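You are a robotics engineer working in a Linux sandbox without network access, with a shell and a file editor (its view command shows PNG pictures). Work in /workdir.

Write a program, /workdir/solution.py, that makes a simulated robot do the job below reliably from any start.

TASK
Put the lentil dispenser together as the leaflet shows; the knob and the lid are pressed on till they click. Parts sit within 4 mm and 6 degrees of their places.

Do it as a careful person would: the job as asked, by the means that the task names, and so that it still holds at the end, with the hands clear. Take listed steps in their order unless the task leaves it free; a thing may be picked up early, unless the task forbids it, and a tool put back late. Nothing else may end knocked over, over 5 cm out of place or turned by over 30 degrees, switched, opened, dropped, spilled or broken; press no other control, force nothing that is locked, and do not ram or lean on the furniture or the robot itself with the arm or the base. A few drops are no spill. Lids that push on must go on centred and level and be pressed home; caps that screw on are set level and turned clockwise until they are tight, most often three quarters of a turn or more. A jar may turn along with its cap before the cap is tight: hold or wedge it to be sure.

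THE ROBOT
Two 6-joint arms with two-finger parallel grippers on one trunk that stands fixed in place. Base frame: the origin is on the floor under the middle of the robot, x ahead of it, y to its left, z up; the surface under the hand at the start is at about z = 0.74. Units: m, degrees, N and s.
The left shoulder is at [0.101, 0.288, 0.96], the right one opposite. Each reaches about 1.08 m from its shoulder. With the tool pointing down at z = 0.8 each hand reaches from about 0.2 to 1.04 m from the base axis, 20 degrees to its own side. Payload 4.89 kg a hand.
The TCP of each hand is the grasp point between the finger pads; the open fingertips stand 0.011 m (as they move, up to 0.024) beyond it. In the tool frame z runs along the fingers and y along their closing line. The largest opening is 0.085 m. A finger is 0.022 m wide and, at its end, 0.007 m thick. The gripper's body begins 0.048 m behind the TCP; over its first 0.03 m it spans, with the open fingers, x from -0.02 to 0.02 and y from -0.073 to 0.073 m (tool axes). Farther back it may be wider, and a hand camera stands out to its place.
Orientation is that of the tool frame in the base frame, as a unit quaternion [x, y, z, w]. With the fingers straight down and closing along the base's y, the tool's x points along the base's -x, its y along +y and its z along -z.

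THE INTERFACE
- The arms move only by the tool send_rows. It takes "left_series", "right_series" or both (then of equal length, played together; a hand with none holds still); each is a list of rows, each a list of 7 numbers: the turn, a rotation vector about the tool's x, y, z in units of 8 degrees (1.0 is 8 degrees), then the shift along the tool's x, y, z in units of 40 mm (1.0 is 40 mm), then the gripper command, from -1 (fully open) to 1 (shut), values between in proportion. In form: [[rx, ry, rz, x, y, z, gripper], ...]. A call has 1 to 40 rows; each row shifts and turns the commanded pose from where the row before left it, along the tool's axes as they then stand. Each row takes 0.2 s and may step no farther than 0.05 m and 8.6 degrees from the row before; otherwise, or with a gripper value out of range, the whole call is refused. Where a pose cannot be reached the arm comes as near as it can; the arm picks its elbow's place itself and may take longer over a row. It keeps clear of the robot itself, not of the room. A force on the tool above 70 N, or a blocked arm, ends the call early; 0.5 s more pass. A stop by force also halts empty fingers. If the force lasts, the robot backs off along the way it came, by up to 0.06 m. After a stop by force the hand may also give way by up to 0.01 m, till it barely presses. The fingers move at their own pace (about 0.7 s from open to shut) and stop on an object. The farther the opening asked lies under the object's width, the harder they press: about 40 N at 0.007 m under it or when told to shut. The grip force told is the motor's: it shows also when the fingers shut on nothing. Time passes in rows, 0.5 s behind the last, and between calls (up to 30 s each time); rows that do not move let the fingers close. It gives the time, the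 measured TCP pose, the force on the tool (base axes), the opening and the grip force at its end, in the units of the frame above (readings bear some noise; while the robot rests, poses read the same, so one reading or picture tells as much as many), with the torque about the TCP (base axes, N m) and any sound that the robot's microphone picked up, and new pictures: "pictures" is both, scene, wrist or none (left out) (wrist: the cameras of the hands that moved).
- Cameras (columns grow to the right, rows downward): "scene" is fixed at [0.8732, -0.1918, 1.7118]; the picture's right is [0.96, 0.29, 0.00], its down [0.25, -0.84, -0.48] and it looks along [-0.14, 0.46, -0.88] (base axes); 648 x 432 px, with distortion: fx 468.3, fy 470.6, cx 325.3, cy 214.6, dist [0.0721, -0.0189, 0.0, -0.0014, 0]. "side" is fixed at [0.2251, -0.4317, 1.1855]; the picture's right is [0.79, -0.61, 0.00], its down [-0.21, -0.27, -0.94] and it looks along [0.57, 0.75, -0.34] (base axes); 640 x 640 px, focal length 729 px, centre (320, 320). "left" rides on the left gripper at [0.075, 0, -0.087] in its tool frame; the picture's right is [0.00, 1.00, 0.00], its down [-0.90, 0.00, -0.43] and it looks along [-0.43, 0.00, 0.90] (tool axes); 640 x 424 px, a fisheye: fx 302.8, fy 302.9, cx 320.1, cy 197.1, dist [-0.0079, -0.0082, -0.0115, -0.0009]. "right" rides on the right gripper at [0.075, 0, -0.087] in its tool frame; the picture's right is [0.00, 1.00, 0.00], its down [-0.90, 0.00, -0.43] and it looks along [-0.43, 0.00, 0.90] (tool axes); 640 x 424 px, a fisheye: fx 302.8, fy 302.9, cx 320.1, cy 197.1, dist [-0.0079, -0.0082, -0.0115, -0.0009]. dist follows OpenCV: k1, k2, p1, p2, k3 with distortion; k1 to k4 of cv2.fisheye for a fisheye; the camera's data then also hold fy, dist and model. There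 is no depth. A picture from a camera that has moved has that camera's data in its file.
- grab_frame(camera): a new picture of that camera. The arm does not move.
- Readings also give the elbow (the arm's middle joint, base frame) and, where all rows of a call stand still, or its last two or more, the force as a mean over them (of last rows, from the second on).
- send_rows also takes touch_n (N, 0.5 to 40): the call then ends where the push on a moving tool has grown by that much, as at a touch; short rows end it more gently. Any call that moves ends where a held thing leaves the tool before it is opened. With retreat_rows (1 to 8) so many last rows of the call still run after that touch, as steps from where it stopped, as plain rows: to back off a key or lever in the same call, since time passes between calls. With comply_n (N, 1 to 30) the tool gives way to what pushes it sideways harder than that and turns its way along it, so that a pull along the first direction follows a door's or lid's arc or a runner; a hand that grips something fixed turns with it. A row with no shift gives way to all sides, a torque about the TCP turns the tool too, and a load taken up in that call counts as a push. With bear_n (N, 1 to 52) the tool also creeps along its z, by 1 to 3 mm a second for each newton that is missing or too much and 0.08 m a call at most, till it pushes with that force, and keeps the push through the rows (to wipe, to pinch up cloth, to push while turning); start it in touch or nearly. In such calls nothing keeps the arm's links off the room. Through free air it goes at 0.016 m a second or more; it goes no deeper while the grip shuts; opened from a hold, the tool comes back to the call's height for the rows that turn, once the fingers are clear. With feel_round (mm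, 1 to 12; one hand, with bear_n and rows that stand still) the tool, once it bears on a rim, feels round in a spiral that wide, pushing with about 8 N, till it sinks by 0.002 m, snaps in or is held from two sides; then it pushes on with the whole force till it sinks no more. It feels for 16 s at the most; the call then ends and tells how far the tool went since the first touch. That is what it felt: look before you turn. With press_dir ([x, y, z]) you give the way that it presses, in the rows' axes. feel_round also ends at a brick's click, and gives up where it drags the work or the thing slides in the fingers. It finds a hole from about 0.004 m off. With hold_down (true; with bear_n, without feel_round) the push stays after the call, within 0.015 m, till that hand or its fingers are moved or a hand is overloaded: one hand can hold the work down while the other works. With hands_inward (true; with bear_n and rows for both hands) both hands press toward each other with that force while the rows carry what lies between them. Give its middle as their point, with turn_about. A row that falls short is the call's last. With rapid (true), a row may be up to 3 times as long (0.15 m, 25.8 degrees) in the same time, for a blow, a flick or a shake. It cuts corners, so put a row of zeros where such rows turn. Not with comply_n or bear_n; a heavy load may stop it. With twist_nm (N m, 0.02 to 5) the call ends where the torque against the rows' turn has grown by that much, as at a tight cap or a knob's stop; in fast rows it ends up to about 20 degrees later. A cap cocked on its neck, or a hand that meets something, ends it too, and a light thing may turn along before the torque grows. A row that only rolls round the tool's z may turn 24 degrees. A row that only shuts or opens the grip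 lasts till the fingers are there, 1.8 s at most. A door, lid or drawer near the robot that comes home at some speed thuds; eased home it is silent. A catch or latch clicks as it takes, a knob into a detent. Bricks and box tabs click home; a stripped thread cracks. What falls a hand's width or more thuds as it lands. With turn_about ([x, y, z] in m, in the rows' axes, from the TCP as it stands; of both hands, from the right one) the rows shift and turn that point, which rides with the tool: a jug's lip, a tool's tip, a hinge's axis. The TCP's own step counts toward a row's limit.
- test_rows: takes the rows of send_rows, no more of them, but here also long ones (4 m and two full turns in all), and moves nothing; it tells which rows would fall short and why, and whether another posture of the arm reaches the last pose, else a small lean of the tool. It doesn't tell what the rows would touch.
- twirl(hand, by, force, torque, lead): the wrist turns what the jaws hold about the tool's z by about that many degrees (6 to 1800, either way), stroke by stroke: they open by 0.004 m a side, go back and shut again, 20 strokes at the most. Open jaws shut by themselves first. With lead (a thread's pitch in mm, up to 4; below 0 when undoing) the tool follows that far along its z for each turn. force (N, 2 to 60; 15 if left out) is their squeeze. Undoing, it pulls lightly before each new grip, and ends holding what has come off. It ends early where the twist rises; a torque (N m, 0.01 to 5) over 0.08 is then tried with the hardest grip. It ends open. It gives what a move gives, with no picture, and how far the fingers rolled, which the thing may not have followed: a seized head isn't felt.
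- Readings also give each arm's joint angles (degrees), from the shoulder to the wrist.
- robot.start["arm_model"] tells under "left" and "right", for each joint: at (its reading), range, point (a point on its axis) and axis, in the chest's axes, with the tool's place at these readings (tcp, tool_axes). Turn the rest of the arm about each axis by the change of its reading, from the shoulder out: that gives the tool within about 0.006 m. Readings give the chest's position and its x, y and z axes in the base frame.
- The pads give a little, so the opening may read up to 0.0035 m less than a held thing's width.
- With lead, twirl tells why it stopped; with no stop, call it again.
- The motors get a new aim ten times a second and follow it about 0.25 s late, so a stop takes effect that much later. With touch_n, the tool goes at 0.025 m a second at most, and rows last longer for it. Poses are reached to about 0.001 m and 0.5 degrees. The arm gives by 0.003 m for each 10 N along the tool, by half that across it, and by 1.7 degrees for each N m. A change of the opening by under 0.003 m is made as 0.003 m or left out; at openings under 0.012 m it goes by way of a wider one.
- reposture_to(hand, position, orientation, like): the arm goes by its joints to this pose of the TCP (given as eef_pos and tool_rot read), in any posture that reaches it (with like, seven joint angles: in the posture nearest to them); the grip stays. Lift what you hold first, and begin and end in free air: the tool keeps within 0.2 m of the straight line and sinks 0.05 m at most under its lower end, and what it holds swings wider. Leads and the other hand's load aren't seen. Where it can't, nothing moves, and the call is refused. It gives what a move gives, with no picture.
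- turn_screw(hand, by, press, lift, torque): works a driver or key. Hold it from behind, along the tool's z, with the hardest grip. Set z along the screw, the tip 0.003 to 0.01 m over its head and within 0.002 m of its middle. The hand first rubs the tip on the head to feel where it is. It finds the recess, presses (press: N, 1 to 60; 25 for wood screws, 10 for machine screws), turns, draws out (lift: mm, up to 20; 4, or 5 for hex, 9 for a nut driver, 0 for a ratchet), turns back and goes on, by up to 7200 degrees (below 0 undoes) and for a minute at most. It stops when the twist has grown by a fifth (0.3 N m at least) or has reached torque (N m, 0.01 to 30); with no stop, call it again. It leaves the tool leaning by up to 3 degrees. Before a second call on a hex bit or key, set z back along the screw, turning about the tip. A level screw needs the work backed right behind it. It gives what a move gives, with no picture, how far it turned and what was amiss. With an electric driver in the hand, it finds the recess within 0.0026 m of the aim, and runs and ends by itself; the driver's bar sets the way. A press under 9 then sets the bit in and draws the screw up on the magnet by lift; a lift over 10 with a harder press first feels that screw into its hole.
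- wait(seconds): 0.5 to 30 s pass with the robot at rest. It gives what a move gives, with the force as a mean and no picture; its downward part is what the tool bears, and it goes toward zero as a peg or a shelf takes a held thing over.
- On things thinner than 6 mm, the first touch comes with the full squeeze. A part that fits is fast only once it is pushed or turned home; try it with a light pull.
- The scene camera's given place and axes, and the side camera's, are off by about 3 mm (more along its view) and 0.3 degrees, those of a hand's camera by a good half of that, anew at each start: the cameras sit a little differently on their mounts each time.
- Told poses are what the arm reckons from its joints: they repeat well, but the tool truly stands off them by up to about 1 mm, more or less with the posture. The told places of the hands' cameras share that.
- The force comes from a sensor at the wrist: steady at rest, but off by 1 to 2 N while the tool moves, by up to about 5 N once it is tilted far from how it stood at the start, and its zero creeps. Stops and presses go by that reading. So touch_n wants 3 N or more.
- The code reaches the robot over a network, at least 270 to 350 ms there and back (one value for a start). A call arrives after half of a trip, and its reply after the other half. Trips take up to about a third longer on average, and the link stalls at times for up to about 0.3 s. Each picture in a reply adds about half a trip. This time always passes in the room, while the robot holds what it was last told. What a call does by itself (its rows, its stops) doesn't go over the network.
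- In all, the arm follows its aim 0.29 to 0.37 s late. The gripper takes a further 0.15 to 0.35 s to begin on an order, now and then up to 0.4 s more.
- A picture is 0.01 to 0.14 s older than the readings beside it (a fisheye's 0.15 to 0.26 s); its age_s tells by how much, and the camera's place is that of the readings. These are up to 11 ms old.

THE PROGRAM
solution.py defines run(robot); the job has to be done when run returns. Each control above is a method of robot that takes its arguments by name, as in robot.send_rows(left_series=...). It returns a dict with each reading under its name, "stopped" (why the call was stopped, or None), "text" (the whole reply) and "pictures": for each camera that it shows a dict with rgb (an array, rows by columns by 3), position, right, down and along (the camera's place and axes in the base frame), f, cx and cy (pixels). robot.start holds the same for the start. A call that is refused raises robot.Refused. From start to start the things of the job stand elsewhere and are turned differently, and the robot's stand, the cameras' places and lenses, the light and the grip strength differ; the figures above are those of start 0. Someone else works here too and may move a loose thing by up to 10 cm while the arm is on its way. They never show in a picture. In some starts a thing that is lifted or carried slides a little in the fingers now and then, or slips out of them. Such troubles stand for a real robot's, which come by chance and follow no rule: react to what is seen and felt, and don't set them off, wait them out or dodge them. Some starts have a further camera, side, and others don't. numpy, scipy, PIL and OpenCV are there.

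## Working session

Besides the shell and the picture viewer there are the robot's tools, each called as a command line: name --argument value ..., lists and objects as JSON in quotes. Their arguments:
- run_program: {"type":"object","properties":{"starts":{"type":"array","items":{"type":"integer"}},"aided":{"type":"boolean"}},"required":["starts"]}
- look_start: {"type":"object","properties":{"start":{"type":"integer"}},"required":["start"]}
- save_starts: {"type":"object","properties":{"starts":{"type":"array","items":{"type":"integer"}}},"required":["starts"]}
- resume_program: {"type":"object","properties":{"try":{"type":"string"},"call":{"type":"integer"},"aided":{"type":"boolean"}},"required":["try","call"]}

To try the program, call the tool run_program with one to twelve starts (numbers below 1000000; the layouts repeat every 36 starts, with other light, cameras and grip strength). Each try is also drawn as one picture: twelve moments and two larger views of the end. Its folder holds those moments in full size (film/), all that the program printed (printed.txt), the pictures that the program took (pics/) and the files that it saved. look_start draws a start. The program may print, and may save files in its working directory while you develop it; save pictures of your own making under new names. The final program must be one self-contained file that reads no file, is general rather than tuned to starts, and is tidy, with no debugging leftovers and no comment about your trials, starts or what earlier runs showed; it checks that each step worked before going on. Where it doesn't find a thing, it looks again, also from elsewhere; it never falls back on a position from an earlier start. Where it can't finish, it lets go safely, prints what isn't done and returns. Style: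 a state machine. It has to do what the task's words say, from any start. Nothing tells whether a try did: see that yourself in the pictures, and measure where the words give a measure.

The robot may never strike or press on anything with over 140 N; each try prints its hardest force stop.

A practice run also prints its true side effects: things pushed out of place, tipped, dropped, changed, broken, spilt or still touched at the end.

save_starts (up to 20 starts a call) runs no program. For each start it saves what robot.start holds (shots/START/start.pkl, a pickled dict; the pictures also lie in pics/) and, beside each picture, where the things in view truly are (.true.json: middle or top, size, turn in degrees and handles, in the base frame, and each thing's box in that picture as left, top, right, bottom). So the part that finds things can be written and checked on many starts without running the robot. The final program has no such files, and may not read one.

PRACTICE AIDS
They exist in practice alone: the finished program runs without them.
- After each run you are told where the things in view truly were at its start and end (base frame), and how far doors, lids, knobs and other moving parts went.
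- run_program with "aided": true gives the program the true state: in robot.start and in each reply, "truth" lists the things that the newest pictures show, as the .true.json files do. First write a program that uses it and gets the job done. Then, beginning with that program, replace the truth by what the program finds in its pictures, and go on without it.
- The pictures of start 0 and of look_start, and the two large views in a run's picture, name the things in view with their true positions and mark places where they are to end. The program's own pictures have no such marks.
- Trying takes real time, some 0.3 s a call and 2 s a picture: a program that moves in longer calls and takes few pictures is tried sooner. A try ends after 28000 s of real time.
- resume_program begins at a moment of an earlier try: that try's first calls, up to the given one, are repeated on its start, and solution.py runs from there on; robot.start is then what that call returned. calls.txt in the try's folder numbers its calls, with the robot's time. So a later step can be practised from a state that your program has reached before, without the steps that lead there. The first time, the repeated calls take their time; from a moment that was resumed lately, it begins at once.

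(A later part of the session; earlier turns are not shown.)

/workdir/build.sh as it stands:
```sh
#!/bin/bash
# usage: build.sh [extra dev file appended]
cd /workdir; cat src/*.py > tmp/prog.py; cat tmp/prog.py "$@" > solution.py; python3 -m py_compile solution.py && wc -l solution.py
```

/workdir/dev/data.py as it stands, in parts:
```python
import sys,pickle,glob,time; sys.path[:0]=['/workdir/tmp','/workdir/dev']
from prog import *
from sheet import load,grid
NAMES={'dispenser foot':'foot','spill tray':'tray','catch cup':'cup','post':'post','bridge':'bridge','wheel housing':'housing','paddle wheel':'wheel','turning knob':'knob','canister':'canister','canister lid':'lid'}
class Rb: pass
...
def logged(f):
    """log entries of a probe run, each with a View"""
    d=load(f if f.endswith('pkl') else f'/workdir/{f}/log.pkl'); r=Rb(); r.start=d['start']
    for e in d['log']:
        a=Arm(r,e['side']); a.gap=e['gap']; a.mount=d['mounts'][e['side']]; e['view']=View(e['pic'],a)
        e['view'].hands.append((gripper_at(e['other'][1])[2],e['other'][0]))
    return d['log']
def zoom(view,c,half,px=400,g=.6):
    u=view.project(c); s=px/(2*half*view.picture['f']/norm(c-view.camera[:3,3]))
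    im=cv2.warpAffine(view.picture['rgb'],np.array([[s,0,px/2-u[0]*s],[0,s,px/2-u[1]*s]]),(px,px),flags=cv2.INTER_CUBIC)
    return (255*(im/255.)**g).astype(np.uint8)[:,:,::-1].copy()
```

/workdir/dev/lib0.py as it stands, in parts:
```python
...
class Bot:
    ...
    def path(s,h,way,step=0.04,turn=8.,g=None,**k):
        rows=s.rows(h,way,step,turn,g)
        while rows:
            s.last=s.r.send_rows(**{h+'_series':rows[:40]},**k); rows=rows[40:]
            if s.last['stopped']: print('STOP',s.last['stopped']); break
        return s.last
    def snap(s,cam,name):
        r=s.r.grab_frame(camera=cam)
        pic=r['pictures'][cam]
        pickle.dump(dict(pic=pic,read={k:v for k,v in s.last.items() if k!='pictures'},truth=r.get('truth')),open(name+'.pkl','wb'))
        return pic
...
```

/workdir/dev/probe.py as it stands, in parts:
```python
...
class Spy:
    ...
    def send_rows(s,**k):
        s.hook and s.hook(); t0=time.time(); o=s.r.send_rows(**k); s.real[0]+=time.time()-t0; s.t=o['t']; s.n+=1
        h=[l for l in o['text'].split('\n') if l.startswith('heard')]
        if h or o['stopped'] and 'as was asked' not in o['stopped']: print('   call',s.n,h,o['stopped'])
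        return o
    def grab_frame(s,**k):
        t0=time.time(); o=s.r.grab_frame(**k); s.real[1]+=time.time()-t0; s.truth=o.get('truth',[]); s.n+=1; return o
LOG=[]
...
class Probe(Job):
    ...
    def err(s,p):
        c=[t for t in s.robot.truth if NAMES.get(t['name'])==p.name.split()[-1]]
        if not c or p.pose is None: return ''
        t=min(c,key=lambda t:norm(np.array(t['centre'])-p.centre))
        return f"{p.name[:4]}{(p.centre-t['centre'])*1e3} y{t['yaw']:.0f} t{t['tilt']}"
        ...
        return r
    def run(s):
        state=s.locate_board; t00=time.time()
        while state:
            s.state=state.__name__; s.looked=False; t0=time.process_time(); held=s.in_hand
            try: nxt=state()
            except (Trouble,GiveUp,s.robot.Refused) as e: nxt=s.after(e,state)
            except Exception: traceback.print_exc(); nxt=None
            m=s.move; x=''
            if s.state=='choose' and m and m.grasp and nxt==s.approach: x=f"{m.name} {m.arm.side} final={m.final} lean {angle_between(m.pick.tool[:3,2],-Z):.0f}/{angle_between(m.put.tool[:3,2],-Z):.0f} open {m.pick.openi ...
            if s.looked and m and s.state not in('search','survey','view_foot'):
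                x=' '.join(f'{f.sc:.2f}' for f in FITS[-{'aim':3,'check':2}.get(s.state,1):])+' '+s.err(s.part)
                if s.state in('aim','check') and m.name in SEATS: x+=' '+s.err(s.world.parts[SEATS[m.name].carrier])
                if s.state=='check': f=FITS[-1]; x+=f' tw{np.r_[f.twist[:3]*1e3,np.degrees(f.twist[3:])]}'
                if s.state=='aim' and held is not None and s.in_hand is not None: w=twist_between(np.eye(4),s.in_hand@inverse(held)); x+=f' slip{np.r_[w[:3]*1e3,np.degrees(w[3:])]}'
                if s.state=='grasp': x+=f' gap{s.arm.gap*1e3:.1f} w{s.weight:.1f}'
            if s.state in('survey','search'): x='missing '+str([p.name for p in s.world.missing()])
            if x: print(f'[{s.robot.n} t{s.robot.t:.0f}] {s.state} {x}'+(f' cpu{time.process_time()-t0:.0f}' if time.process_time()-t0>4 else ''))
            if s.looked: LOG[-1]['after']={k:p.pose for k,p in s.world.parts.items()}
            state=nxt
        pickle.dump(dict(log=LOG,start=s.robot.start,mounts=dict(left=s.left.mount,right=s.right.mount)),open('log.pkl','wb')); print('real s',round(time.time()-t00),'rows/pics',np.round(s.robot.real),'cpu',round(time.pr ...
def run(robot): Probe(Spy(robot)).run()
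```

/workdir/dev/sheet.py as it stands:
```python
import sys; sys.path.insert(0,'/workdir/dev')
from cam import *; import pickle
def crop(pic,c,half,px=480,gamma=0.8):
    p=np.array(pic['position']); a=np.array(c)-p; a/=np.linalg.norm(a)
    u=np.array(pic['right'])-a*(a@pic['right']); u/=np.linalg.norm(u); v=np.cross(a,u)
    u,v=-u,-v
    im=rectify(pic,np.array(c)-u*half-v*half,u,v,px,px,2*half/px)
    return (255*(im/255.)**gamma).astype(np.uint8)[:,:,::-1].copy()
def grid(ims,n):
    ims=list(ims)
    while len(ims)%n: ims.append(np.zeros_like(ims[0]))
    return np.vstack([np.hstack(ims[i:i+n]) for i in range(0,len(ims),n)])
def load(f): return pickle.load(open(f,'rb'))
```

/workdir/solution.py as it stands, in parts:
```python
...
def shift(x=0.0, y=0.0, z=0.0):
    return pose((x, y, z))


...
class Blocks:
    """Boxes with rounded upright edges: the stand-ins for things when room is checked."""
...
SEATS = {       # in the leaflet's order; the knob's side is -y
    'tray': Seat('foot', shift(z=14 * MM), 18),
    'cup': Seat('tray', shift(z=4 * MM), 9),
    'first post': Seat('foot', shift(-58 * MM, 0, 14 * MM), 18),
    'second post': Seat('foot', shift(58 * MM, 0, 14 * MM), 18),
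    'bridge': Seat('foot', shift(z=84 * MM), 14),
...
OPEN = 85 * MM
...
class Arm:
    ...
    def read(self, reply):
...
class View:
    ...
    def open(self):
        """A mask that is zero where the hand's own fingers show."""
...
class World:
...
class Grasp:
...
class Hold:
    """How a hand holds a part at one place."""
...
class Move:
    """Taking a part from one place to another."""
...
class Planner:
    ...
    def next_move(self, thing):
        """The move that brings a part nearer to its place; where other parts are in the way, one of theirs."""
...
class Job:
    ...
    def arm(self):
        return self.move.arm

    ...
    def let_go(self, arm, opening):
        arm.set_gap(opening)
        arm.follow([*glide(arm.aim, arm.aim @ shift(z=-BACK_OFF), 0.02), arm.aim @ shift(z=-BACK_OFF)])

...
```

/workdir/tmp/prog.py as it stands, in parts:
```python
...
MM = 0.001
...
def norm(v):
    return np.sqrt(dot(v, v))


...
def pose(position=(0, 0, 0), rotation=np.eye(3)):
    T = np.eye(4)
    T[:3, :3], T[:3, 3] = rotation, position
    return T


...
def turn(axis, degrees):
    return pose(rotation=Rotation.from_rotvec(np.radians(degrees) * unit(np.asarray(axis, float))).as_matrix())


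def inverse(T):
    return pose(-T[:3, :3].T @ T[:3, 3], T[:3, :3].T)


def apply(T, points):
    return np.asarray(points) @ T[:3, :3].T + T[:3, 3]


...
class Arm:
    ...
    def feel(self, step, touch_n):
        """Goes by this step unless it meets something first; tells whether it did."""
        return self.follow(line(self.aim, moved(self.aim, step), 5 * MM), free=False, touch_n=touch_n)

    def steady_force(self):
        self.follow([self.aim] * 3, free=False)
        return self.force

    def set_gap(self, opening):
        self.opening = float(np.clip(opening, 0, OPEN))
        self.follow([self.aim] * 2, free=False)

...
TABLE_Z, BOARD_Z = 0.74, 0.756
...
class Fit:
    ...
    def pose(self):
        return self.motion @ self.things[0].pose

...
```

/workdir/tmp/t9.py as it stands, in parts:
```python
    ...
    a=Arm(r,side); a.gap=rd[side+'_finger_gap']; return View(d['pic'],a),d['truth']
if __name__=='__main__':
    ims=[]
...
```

View /workdir/runs/017_start24/film.png

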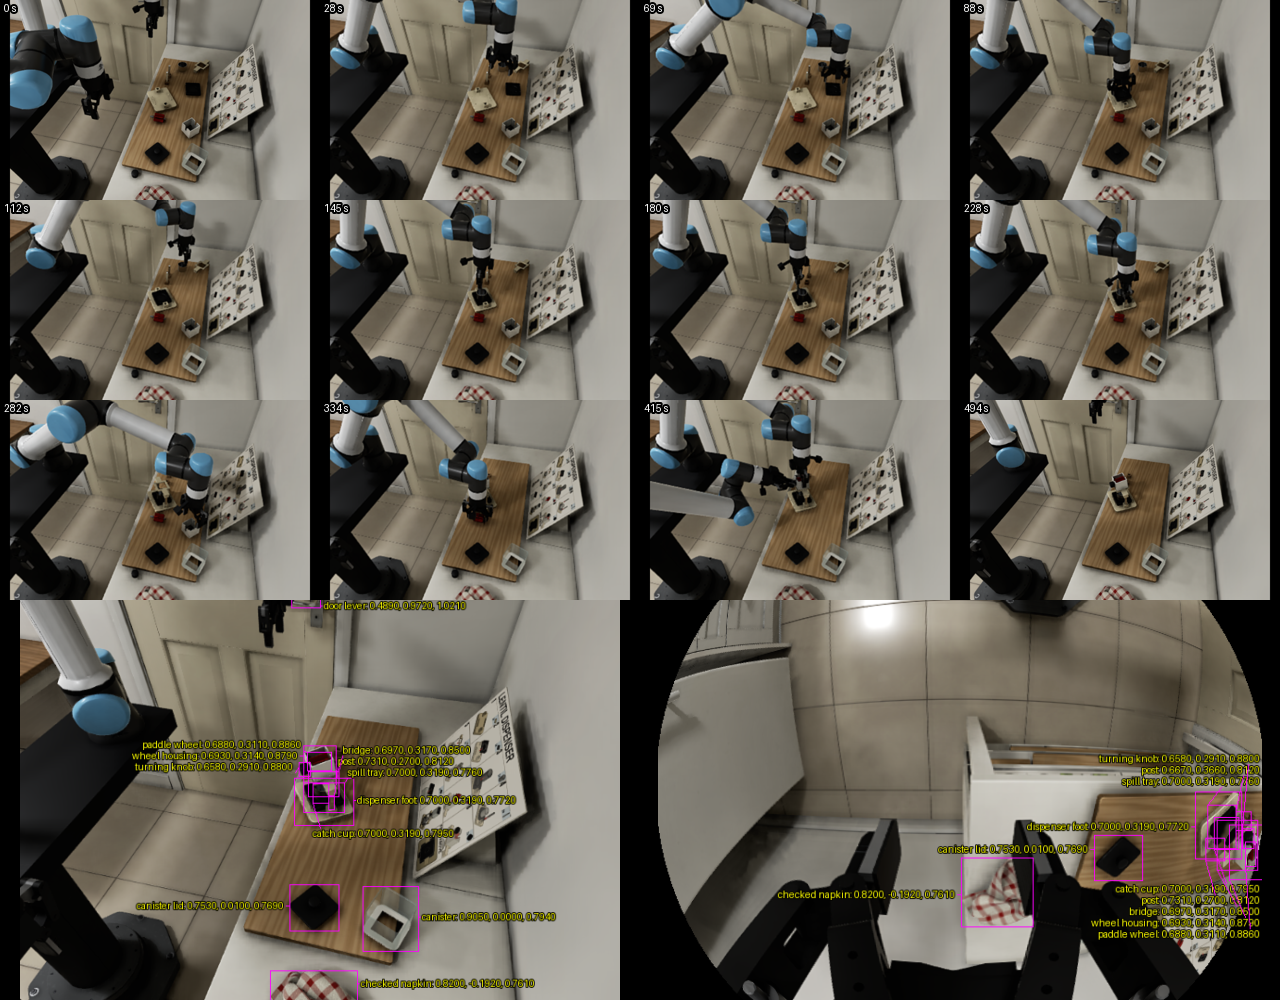

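```bash
cd /workdir; cat > dev/tower.py <<'E'
import sys; sys.path[:0]=['/workdir/dev']
from data import *
np.set_printoptions(suppress=True,precision=0,linewidth=220)
def tower(L,first=0):
    F=None
    for e in L:
        T={}
        for t in e['truth']: T.setdefault(NAMES.get(t['name']),[]).append(t)
        if 'foot' in T: f=T['foot'][0]; F=pose((*f['centre'][:2],BOARD_Z))@turn(Z,f['yaw'])
        if e['n']<first or F is None: continue
        if F[:3,1]@(F[:3,3]-(.06,-.42,.96))<0: F=F@turn(Z,180)
        out=f"{e['n']} {e['state'][:6]:6} {e['side'][0]} {str(e['name'])[:5]:5}"
        for n in('post','bridge','housing','wheel','knob','canister','lid'):
            for t in T.get(n,[]):
                p=apply(inverse(F),t['centre'])*1e3
                if norm(p[:2])<80: out+=f" {n[:2]}{p}t{t['tilt']}".replace('. ',' ').replace('.]',']').replace('  ',' ').replace('[ ','[')
        print(out)
if __name__=='__main__': tower(logged(sys.argv[1]),int(sys.argv[2]))
E
python3 dev/tower.py runs/017_start24 125; cat > tmp/t8.py <<'E'
import sys; sys.path[:0]=['/workdir/dev']
from data import *
L=logged('runs/017_start24'); c=np.array([.695,.316,.86])
E=[e for e in L if e['n'] in(192,204,209,211,227,229,231,233,235,238)]
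cv2.imwrite('tmp/a.png',grid([zoom(e['view'],c,.085,400,.7) for e in E[:8]],4)); print([e['n'] for e in E])
E
python3 tmp/t8.py
```

```text
125 approa l bridg po[-58  0 56]t0 po[58 -0 56]t0
131 grasp  l bridg po[-58  0 56]t0 po[58 -0 56]t0
137 aim    l bridg po[-58  0 56]t0 po[58 -0 56]t0 br[2 -1 119]t0
145 check  l bridg po[-58  0 56]t0 po[58 -0 56]t0 br[-0 0 94]t0
147 approa l housi po[-58  0 56]t0 po[58 -0 56]t0 br[-0 0 94]t0
150 grasp  l housi po[-58  0 56]t0 po[58 -0 56]t0 br[-0 0 94]t0
156 aim    l housi po[-58  0 56]t0 po[58 -0 56]t0 br[-0 0 94]t0 ho[-1 -0 147]t0
167 check  l housi po[-58  0 56]t0 po[58 -0 56]t0 br[-0 0 94]t0 ho[-1 -1 123]t0
169 approa l wheel po[-58  0 56]t0 po[58 -0 56]t0 br[-0 0 94]t0 ho[-1 -1 123]t0
175 grasp  l wheel po[-58  0 56]t0 po[58 -0 56]t0 br[-0 0 94]t0 ho[-1 -1 123]t0
181 aim    l wheel po[-58  0 56]t0 po[58 -0 56]t0 br[-0 0 94]t0 ho[-1 -1 123]t0 wh[-0 -7 188]t90
192 check  l wheel po[-58  0 56]t0 po[58 -0 56]t0 br[-0 0 94]t0 ho[-1 -1 123]t0 wh[-0 -7 131]t90
195 approa r knob  po[-58  0 56]t0 po[58 -0 56]t0 br[-0 0 94]t0 ho[-1 -1 123]t0 wh[-0 -7 131]t90
198 grasp  r knob  po[-58  0 56]t0 po[58 -0 56]t0 br[-0 0 94]t0 ho[-1 -1 123]t0 wh[-0 -7 131]t90
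204 hold_h l knob  po[-58  0 56]t0 po[58 -0 56]t0 br[-0 0 94]t0 ho[-1 -1 123]t0 wh[-0 -7 131]t90
209 aim    r knob  po[-58  0 56]t0 po[58 -0 56]t0 br[-0 0 94]t0 ho[-1 -1 123]t0 wh[-0 -7 131]t90 kn[-1 -68 133]t90
211 aim    r knob  po[-58  0 56]t0 po[58 -0 56]t0 br[-0 0 94]t0 ho[-1 -1 123]t0 wh[1 -8 131]t90 kn[1 -68 130]t89
227 check  l knob  po[-57 -1 56]t3 po[58 -2 56]t3 br[-0 -4 94]t9 ho[0 -9 123]t9 wh[-0 -14 130]t99 kn[-0 -50 124]t99
231 search l knob  po[-57 -1 56]t3 po[58 -2 56]t3 br[-0 -4 94]t9 ho[0 -9 123]t9 wh[-0 -14 130]t99 kn[-0 -50 124]t99
233 search l knob  po[-57 -1 56]t3 po[58 -2 56]t3 br[-0 -4 94]t9 ho[0 -9 123]t9 wh[-0 -14 130]t99 kn[-0 -50 124]t99
235 search l knob  po[-57 -1 56]t3 po[58 -2 56]t3 br[-0 -4 94]t9 ho[0 -9 123]t9 wh[-0 -14 130]t99 kn[-0 -50 124]t99
238 approa r knob  po[-57 -1 56]t3 po[58 -2 56]t3 br[-0 -4 94]t9 ho[0 -9 123]t9 wh[-0 -14 130]t99 kn[-0 -50 124]t99
243 search l knob  po[-57 -1 56]t3 po[58 -2 56]t3 br[-0 -4 94]t9 ho[0 -9 123]t9 wh[-0 -14 130]t99 kn[-0 -50 124]t99
245 search l knob  po[-57 -1 56]t3 po[58 -2 56]t3 br[-0 -4 94]t9 ho[0 -9 123]t9 wh[-0 -14 130]t99 kn[-0 -50 124]t99
247 search l knob  po[-57 -1 56]t3 po[58 -2 56]t3 br[-0 -4 94]t9 ho[0 -9 123]t9 wh[-0 -14 130]t99 kn[-0 -50 124]t99
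[192, 204, 209, 211, 227, 231, 233, 235, 238]
```

View /workdir/tmp/a.png

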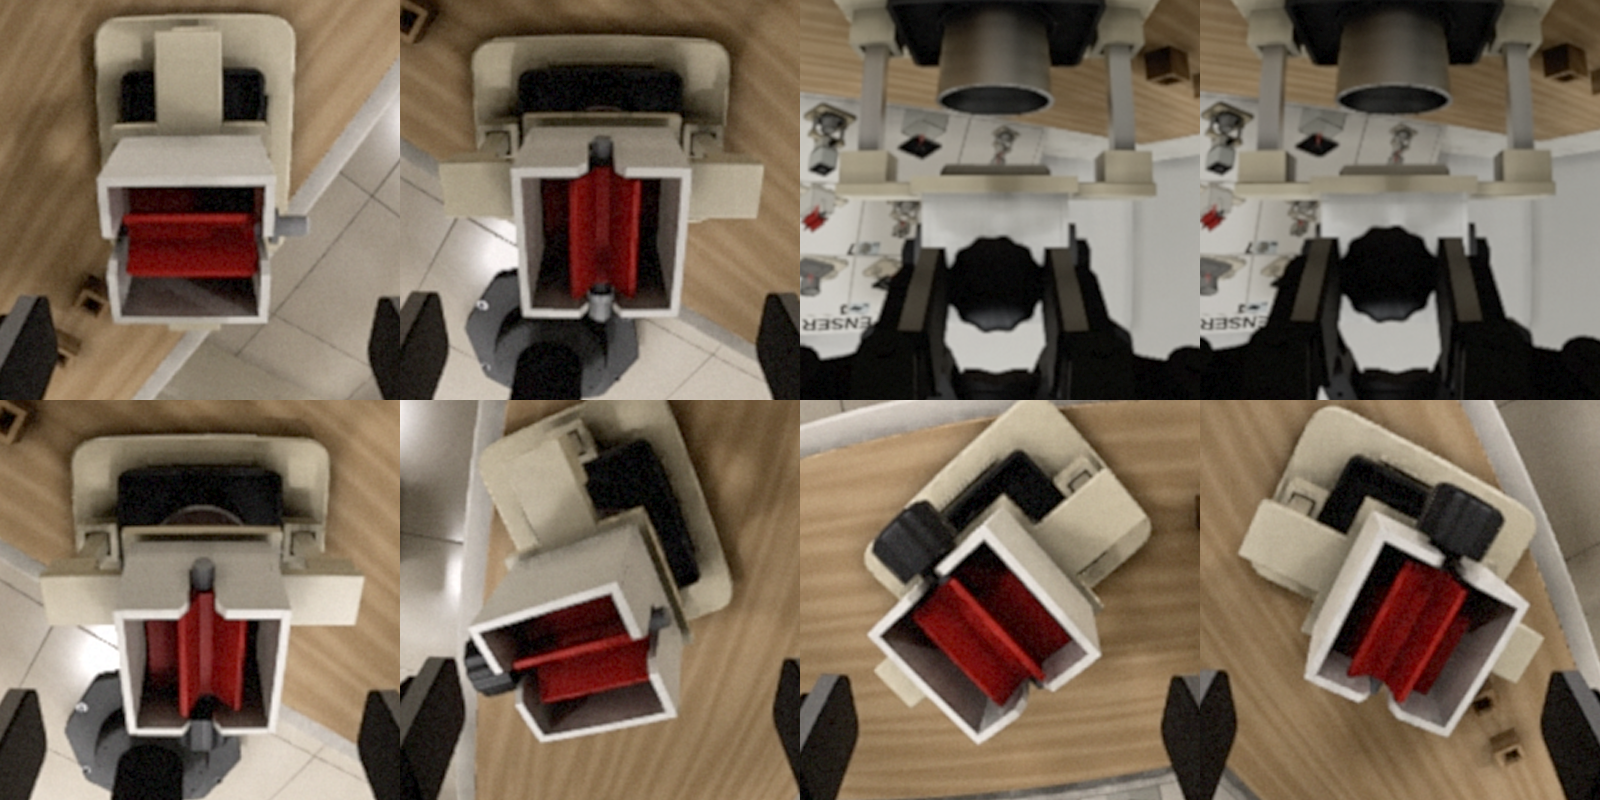

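```bash
cd /workdir; cat > dev/x_common.py <<'E'


import pickle
np.set_printoptions(suppress=True,precision=1,linewidth=200)
NAMES={'dispenser foot':'foot','spill tray':'tray','catch cup':'cup','post':'post','bridge':'bridge','wheel housing':'housing','paddle wheel':'wheel','turning knob':'knob','canister':'canister','canister lid':'lid'}
def show(robot,tag,cam='scene'):
    o=robot.grab_frame(camera=cam); T={}
    for t in o['truth']: T.setdefault(NAMES.get(t['name']),[]).append(t)
    f=T['foot'][0]; F=pose((*f['centre'][:2],BOARD_Z))@turn(Z,f['yaw'])
    if F[:3,1]@(F[:3,3]-(.06,-.42,.96))<0: F=F@turn(Z,180)
    out=tag
    for n in('post','bridge','housing','wheel','knob','canister','lid'):
        for t in T.get(n,[]):
            p=apply(inverse(F),t['centre'])*1e3
            if norm(p[:2])<80: out+=f" {n[:2]}[{p[0]:.0f} {p[1]:.0f} {p[2]:.0f}]t{t['tilt']}"
    print(out); return F
E
cat > tmp/x1.py <<'E'
def run(robot):
    L=Arm(robot,'left'); L.opening=0
    F=show(robot,'held'); z=L.steady_force(); print(z)
    L.feel(-3*MM*Z,5); show(robot,'pushed'); print(L.steady_force())
    for g in (58,60,64,85):
        L.set_gap(g*MM); show(robot,f'gap{g}'); print(L.gap)
    robot.wait(seconds=3); show(robot,'waited')
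E
cat dev/x_common.py tmp/x1.py > tmp/x.py; ./build.sh tmp/x.py
```

```text
1974 solution.py
```

resume_program --try "017_start24" --call 223 --aided true

```text
start 24: the program ran to its end; ended at 446 s after 15 calls; force stops 0; side effects: none; picture: runs/018_start24/film.png
truly, at the start (base frame, m): dispenser foot middle [0.7, 0.319, 0.772], turned 124.0 degrees; spill tray middle [0.85, 0.437, 0.762], turned 100.0 degrees; catch cup middle [0.763, 0.6, 0.777], turned 19.0 degrees; post middle [0.699, 0.455, 0.798], turned -90.0 degrees; post middle [0.699, 0.515, 0.798], turned -90.0 degrees; bridge middle [0.876, 0.655, 0.766], turned -118.0 degrees; wheel housing middle [0.871, 0.148, 0.787], turned -43.0 degrees; paddle wheel middle [0.713, 0.185, 0.775], turned -90.0 degrees; canister middle [0.905, 0.0, 0.794], turned -112.0 degrees; turning knob middle [0.689, -0.088, 0.75], turned -162.0 degrees; canister lid middle [0.753, 0.01, 0.769], turned 56.0 degrees; dispenser board middle [0.774, 0.32, 0.758], turned -90.0 degrees; checked napkin middle [0.82, -0.192, 0.761], its own corners [[0.827, -0.146, 0.741], [0.717, -0.17, 0.742], [0.845, -0.199, 0.78], [0.909, -0.246, 0.741]], 27% lying open; door lever middle [0.489, 0.972, 1.021], turned to -0.0 degrees (shut 0.0, open 40.0)
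truly, at the end (base frame, m): dispenser foot middle [0.7, 0.319, 0.772], turned 124.0 degrees; spill tray middle [0.7, 0.319, 0.776], turned -56.0 degrees; catch cup middle [0.7, 0.319, 0.795], turned -8.0 degrees; post middle [0.667, 0.366, 0.812], turned -56.0 degrees; post middle [0.731, 0.27, 0.812], turned -56.0 degrees; bridge middle [0.697, 0.317, 0.85], turned 124.0 degrees; wheel housing middle [0.693, 0.314, 0.879], turned -56.0 degrees; paddle wheel middle [0.688, 0.31, 0.886], turned -55.0 degrees; canister middle [0.905, 0.0, 0.794], turned -112.0 degrees; turning knob middle [0.658, 0.291, 0.88], turned 121.0 degrees; canister lid middle [0.753, 0.01, 0.769], turned 56.0 degrees; dispenser board middle [0.774, 0.32, 0.758], turned -90.0 degrees; dispenser leaflet middle [1.043, 0.347, 0.873], turned -90.0 degrees; sprouter leaflet middle [0.821, 0.419, 0.529], turned -90.0 degrees; checked napkin middle [0.82, -0.192, 0.761], its own corners [[0.827, -0.146, 0.741], [0.717, -0.17, 0.742], [0.845, -0.199, 0.78], [0.909, -0.246, 0.741]], 27% lying open
truly, parts that move: door lever turns from 0 (shut) to 40 (open) degrees: -0 at the start, -0 to -0 on the way, -0 at the end
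held po[-58 0 56]t0 po[58 -0 56]t0 br[-0 0 94]t0 ho[-0 0 123]t0 wh[0 -5 131]t90 kn[0 -41 131]t90
[-0.3 -0.2 -0.1]
pushed po[-58 0 56]t0 po[58 -0 56]t0 br[-0 0 94]t0 ho[-0 0 123]t0 wh[0 -5 131]t90 kn[0 -41 131]t90
[-0.3 -0.1  0.1]
gap58 po[-57 -1 56]t3 po[58 -2 56]t3 br[-0 -4 94]t9 ho[0 -9 123]t9 wh[1 -15 130]t99 kn[-0 -50 124]t99
0.0576
gap60 po[-57 -1 56]t3 po[58 -2 56]t3 br[-0 -4 94]t9 ho[0 -9 123]t9 wh[1 -15 130]t99 kn[-0 -50 124]t99
0.0608
gap64 po[-57 -1 56]t3 po[58 -2 56]t3 br[-0 -4 94]t9 ho[0 -9 123]t9 wh[1 -15 130]t99 kn[-0 -50 124]t99
0.0648
gap85 po[-57 -1 56]t3 po[58 -2 56]t3 br[-0 -4 94]t9 ho[0 -9 123]t9 wh[1 -15 130]t99 kn[-0 -50 124]t99
0.0853
waited po[-57 -1 56]t3 po[58 -2 56]t3 br[-0 -4 94]t9 ho[0 -9 123]t9 wh[1 -15 130]t99 kn[-0 -50 124]t99
```

```bash
cd /workdir; ls runs/003_start26/pics | head -30; ls tmp/*.png
```

```text
000_left.json
000_left.png
000_right.json
000_right.png
000_scene.json
000_scene.png
000_side.json
000_side.png
006_left.json
006_left.png
010_left.json
010_left.png
013_left.json
013_left.png
017_left.json
017_left.png
021_left.json
021_left.png
024_left.json
024_left.png
028_left.json
028_left.png
032_left.json
032_left.png
035_left.json
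035_left.png
039_left.json
039_left.png
043_left.json
043_left.png
tmp/a.png
tmp/b.png
tmp/c.png
tmp/leaf0.png
tmp/leaf1.png
tmp/leaf2.png
tmp/scenes0.png
tmp/scenes1.png
tmp/scenes2.png
tmp/scenes3.png
```

View /workdir/tmp/leaf0.png

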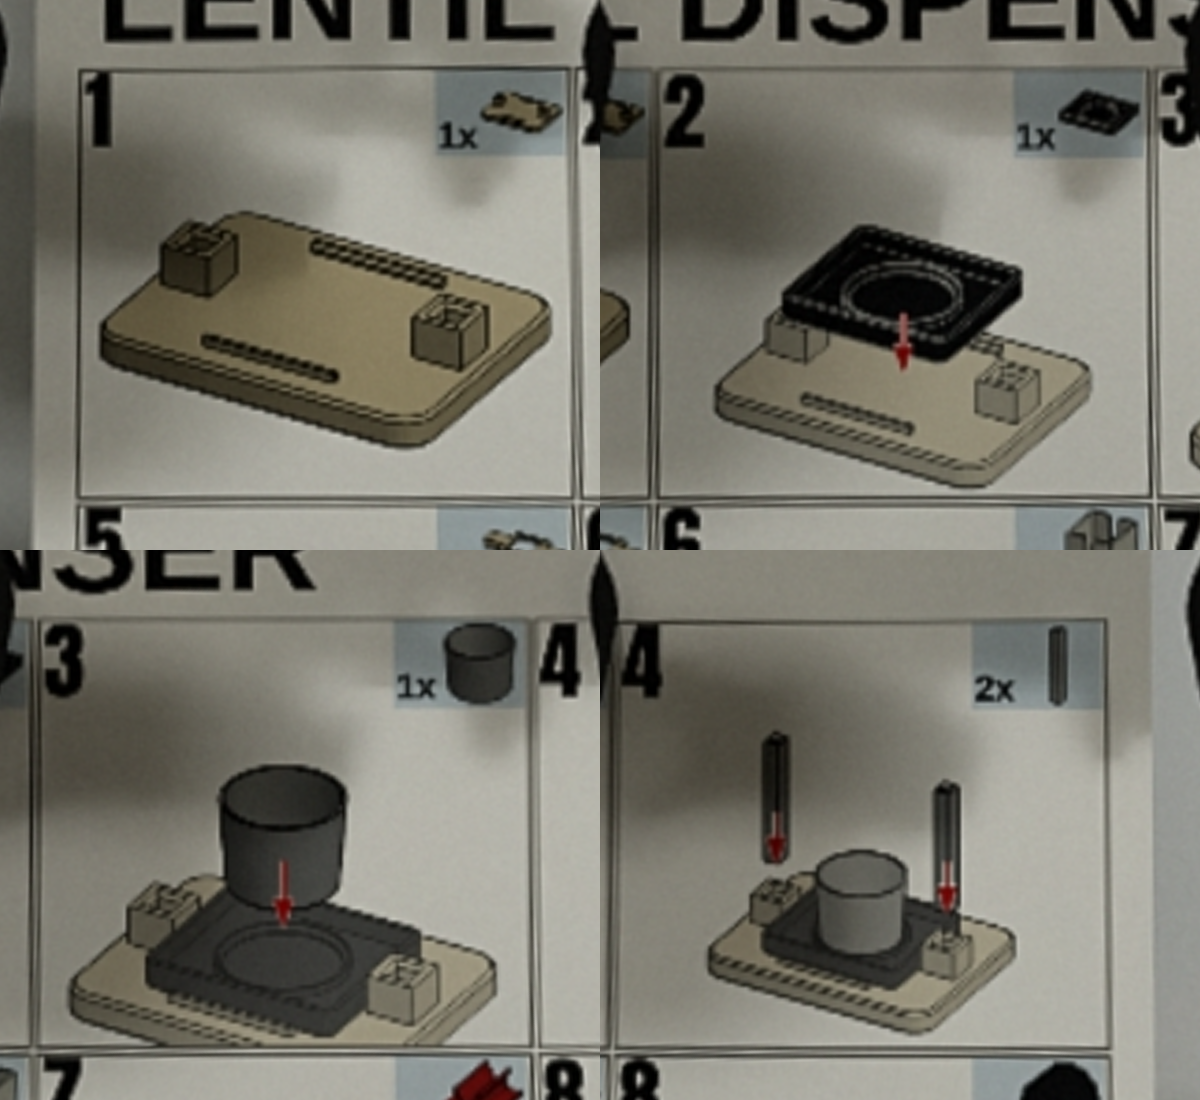

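View /workdir/tmp/leaf2.png

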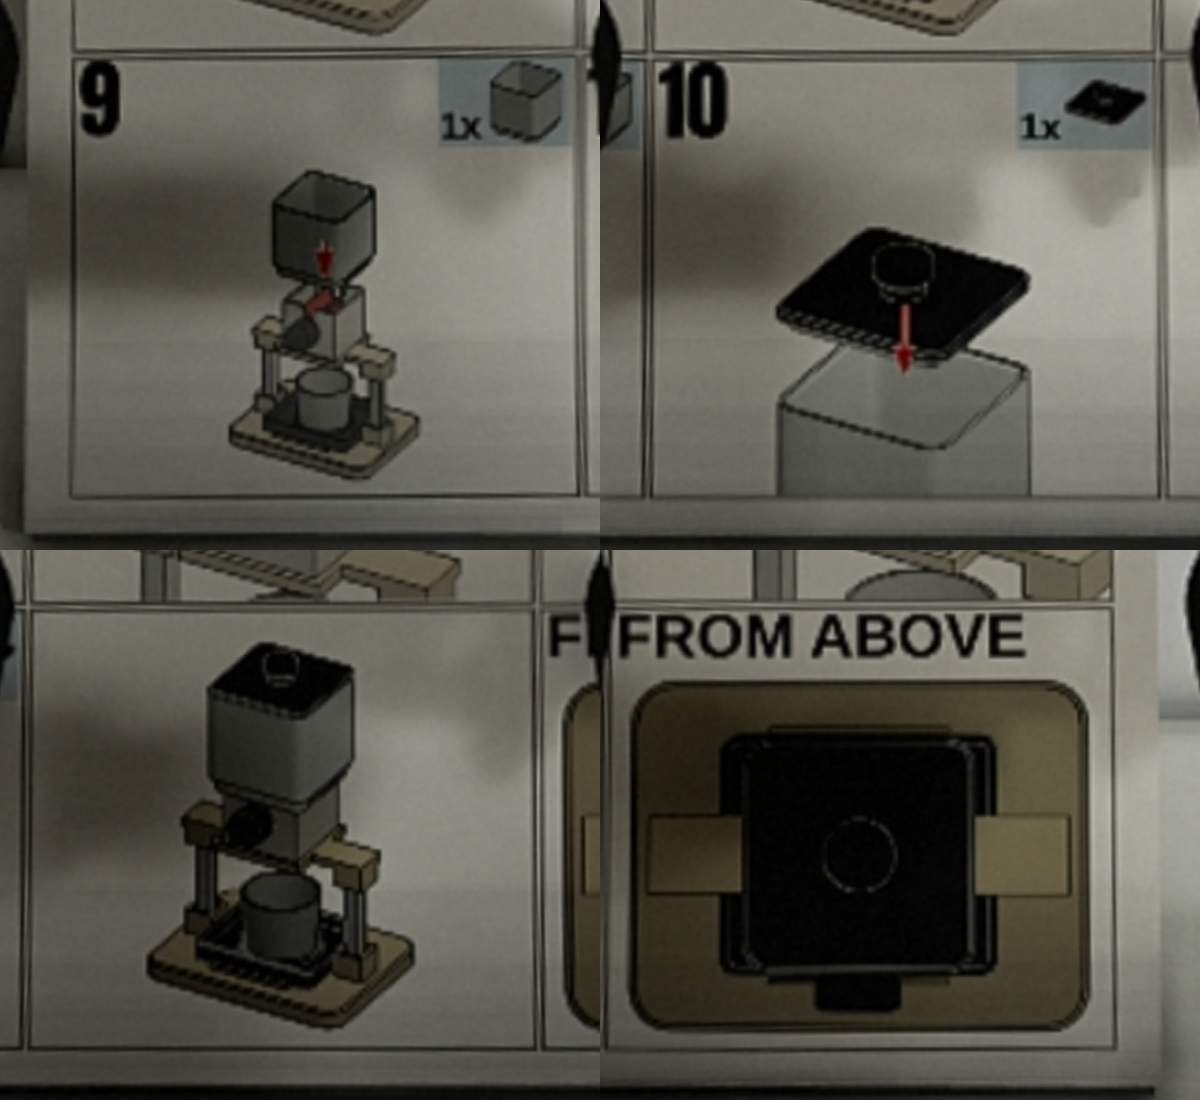

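```bash
cd /workdir; python3 - <<'E'
s=open('dev/probe.py').read()
s=s.replace("""    def run(s):
        state=s.locate_board; t00=time.time()
        while state:
""","""    def snap(s,state):
        w=s.world; m=s.move; hd=lambda h:h and dict(vars(h))
        return dict(state=state,n=s.robot.n,board=w.board.pose,leaflet=w.leaflet.pose,doubt=w.leaflet_doubt,cloths=(w.cloths.frames,w.cloths.sizes),last_seen=dict(w.last_seen),
            parts={k:{a:b for a,b in vars(p).items() if a!='shape'} for k,p in w.parts.items()},arms={a.side:dict(mount=a.mount,aim=a.aim,opening=a.opening) for a in(s.left,s.right)},
            move=m and dict(vars(m),arm=m.arm.side,grasp=hd(m.grasp),pick=hd(m.pick),put=hd(m.put)),
            job={k:v for k,v in vars(s).items() if isinstance(v,(int,float,bool,np.ndarray,type(None))) and k not in('move','world','planner')})
    def restore(s,d):
        s.world=w=World(d['board']); s.planner=Planner(w,s.left,s.right); w.leaflet.pose=d['leaflet']; w.leaflet_doubt=d['doubt']; w.cloths=Blocks(*d['cloths']); w.last_seen=d['last_seen']
        for k,v in d['parts'].items(): vars(w.parts[k]).update(v)
        for k,v in d['arms'].items(): vars(getattr(s,k)).update(v)
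        m=d['move']; vars(s).update(d['job']); s.robot.n=d['n']
        if m: s.move=Move(**dict(m,arm=getattr(s,m['arm']),grasp=m['grasp'] and Grasp(**m['grasp']),pick=m['pick'] and Hold(**m['pick']),put=m['put'] and Hold(**m['put'])))
        return getattr(s,d['state'])
    def run(s):
        state=s.restore(RESUME) if RESUME else s.locate_board; t00=time.time()
        while state:
            if s.world: SNAPS.append(s.snap(state.__name__))
""")
s=s.replace("LOG=[]\n","LOG=[]; SNAPS=[]; RESUME=None\n")
s=s.replace("dict(log=LOG,","dict(log=LOG,snaps=SNAPS,")
open('dev/probe.py','w').write(s)
E
cat > dev/resume.py <<'E'
"""resume.py RUN [N [STATE [extra.py]]]: lists the snapshots, or builds solution.py to go on from the snapshot at call N"""
import sys,pickle,base64,os
def build(snap,extra=''):
    open('/workdir/tmp/resume_tail.py','w').write(f"import base64\nRESUME=pickle.loads(base64.b64decode({base64.b64encode(pickle.dumps(snap))!r}))\n")
    os.system(f'/workdir/build.sh dev/probe.py tmp/resume_tail.py {extra}')
if __name__=='__main__':
    S=pickle.load(open(f'/workdir/runs/{sys.argv[1]}/log.pkl','rb'))['snaps']
    if len(sys.argv)<3: print(' '.join(f"{s['n']}:{s['state']}"+(f"({s['move']['name']})" if s['state']=='approach' else '') for s in S))
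    else: build([s for s in S if s['n']==int(sys.argv[2]) and (len(sys.argv)<4 or s['state']==sys.argv[3])][0],' '.join(sys.argv[4:]))
E
cat > tmp/x2.py <<'E'
def run(robot):
    j=Probe(Spy(robot)); j.restore(RESUME); j.state='x'; L,R=j.left,j.right; L.opening=R.opening=0; w=j.world
    show(robot,'both hold'); j.let_go(L,OPEN); show(robot,'right holds')
    j.park=lambda arm:None
    def do(name):
        j.move=j.planner.next_move(w.parts[name]); m=j.move; print(name,m.arm.side,m.final,m.cost); s=j.approach
        while s!=j.choose:
            j.state=s.__name__; s=s()
            if j.state in('grasp','aim','check'): print(j.state,[round(f.sc,2) for f in FITS[-3:]],j.err(j.part),j.arm.gap)
            if j.state in('insert','check'): show(robot,j.state)
    try:
        do('canister')
        R.set_gap(.04); show(robot,'knob free'); robot.wait(seconds=2); show(robot,'later'); R.set_gap(0); show(robot,'knob held')
        do('lid')
        R.set_gap(.04); show(robot,'knob free'); robot.wait(seconds=2); show(robot,'later'); j.let_go(R,.05); show(robot,'away')
    finally: pickle.dump(dict(log=LOG,start=robot.start,mounts=dict(left=L.mount,right=R.mount)),open('log.pkl','wb'))
E
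cat dev/x_common.py tmp/x2.py > tmp/x.py; python3 - <<'E'
import sys; sys.path[:0]=['/workdir/dev']
from data import *
import resume
d=load('runs/017_start24/log.pkl'); e=[e for e in d['log'] if e['n']==204][0]; P=dict(e['after'])
P['knob']=P['housing']@SEATS['knob'].place
resume.build(dict(state='choose',n=220,board=e['board'],leaflet=e['board']@shift(.175,.027,-.016),doubt=.01,cloths=([],[]),last_seen={},parts={k:dict(pose=v,seated=k not in('canister','lid')) for k,v in P.items()},arms={k:dict(mount=v) for k,v in d['mounts'].items()},move=None,job={}),'tmp/x.py')
E
```

```text
2058 solution.py
```

resume_program --try "017_start24" --call 220 --aided true

```text
start 24: the program crashed; ended at 447 s after 14 calls; force stops 0; side effects: dispenser knob is still touched; canister is still touched; picture: runs/019_start24/film.png
truly, at the start (base frame, m): dispenser foot middle [0.7, 0.319, 0.772], turned 124.0 degrees; spill tray middle [0.85, 0.437, 0.762], turned 100.0 degrees; catch cup middle [0.763, 0.6, 0.777], turned 19.0 degrees; post middle [0.699, 0.455, 0.798], turned -90.0 degrees; post middle [0.699, 0.515, 0.798], turned -90.0 degrees; bridge middle [0.876, 0.655, 0.766], turned -118.0 degrees; wheel housing middle [0.871, 0.148, 0.787], turned -43.0 degrees; paddle wheel middle [0.713, 0.185, 0.775], turned -90.0 degrees; canister middle [0.905, 0.0, 0.794], turned -112.0 degrees; turning knob middle [0.689, -0.088, 0.75], turned -162.0 degrees; canister lid middle [0.753, 0.01, 0.769], turned 56.0 degrees; dispenser board middle [0.774, 0.32, 0.758], turned -90.0 degrees; checked napkin middle [0.82, -0.192, 0.761], its own corners [[0.827, -0.146, 0.741], [0.717, -0.17, 0.742], [0.845, -0.199, 0.78], [0.909, -0.246, 0.741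]], 27% lying open; door lever middle [0.489, 0.972, 1.021], turned to -0.0 degrees (shut 0.0, open 40.0)
truly, at the end (base frame, m): dispenser foot middle [0.7, 0.319, 0.772], turned 124.0 degrees; spill tray middle [0.7, 0.319, 0.776], turned -56.0 degrees; catch cup middle [0.7, 0.319, 0.795], turned -8.0 degrees; post middle [0.668, 0.367, 0.812], turned -57.0 degrees; post middle [0.732, 0.271, 0.812], turned -57.0 degrees; bridge middle [0.7, 0.319, 0.85], turned 124.0 degrees; wheel housing middle [0.7, 0.319, 0.879], turned -57.0 degrees; paddle wheel middle [0.696, 0.316, 0.887], turned -57.0 degrees; canister middle [0.697, 0.321, 0.969], turned -57.0 degrees; turning knob middle [0.666, 0.296, 0.887], turned 123.0 degrees; canister lid middle [0.753, 0.01, 0.769], turned 56.0 degrees; dispenser board middle [0.774, 0.32, 0.758], turned -90.0 degrees; dispenser leaflet middle [1.043, 0.347, 0.873], turned -90.0 degrees
truly, parts that move: door lever turns from 0 (shut) to 40 (open) degrees: -0 at the start, -0 to -0 on the way, -0 at the end
both hold po[-58 0 56]t0 po[58 -0 56]t0 br[-0 0 94]t0 ho[-0 0 123]t0 wh[0 -5 131]t91 kn[0 -41 131]t91
right holds po[-58 0 56]t0 po[58 -0 56]t0 br[-0 0 94]t0 ho[-0 0 123]t0 wh[0 -5 131]t91 kn[0 -41 131]t91
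canister left True 1.1315974630489896
grasp [np.float64(0.78), np.float64(0.58)] cani[-0.7 -0.8  0.1] y-112 t0 0.076
Traceback (most recent call last):
  File "solution.py", line 2054, in run
    do('canister')
    ~~^^^^^^^^^^^^
  File "solution.py", line 2050, in do
    j.state=s.__name__; s=s()
                          ~^^
  File "solution.py", line 1786, in carry
    self.travel(self.arm, moved(self.goal_tool(), -way * length))
    ~~~~~~~~~~~^^^^^^^^^^^^^^^^^^^^^^^^^^^^^^^^^^^^^^^^^^^^^^^^^^
  File "solution.py", line 1592, in travel
    raise Trouble(f'the {arm.side} hand did not get where it was sent')
<run_path>.Trouble: the left hand did not get where it was sent
```

```bash
cd /workdir; tail -5 runs/019_start24/calls.txt; cat solution.py | tail -22 | head -3 | cut -c1-100
```

```text
230 435.1 s send_rows
231 437.7 s send_rows
232 439.5 s send_rows
233 441.1 s send_rows
234 447.0 s send_rows
    out=tag
    for n in('post','bridge','housing','wheel','knob','canister','lid'):
        for t in T.get(n,[]):
```

View /workdir/runs/019_start24/film.png

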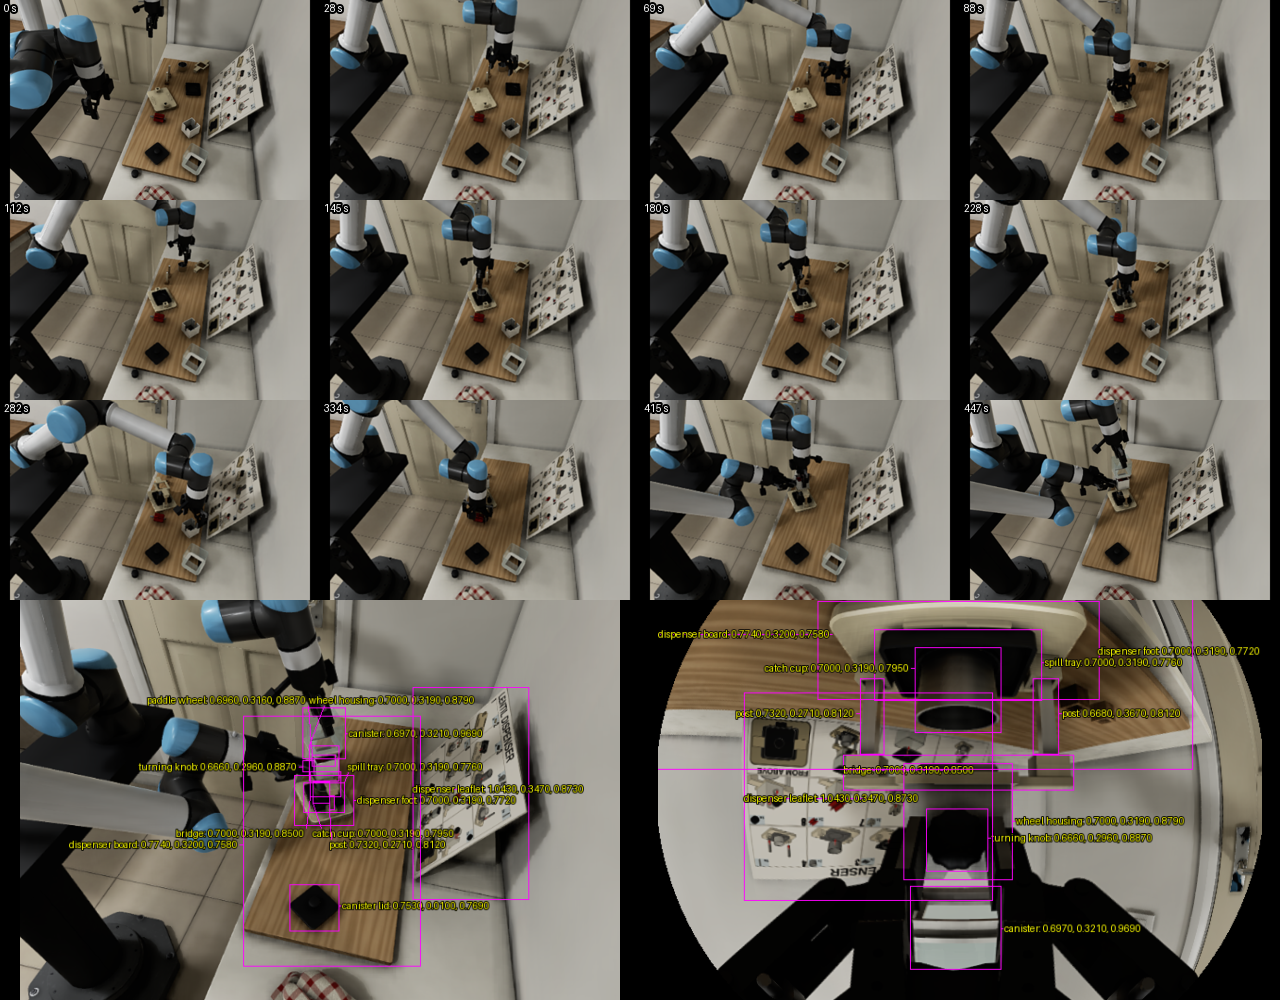

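```bash
cd /workdir; python3 - <<'E'
s=open('dev/probe.py').read()
s=s.replace("        h=[l for l in o['text']","        s.text=o['text']; odd=[l for l in s.text.split('\\n') if not re.match(r'(t|left_|right_|chest|heard|stopped)\\b|left_|right_',l) and l.strip()]\n        if odd: print('   call',s.n,' / '.join(odd)[:300])\n        h=[l for l in o['text']")
open('dev/probe.py','w').write(s)
s=open('tmp/x2.py').read()
s=s.replace("j.state=s.__name__; s=s()\n","j.state=s.__name__\n            try: s=s()\n            except Trouble as e:\n                print(j.state,e,j.robot.text[:900] if j.state=='carry' else '')\n                if j.state!='carry': raise\n                s=j.aim\n")
open('tmp/x2.py','w').write(s)
E
cat dev/x_common.py tmp/x2.py > tmp/x.py; ./build.sh dev/probe.py tmp/resume_tail.py tmp/x.py
```

```text
2065 solution.py
```

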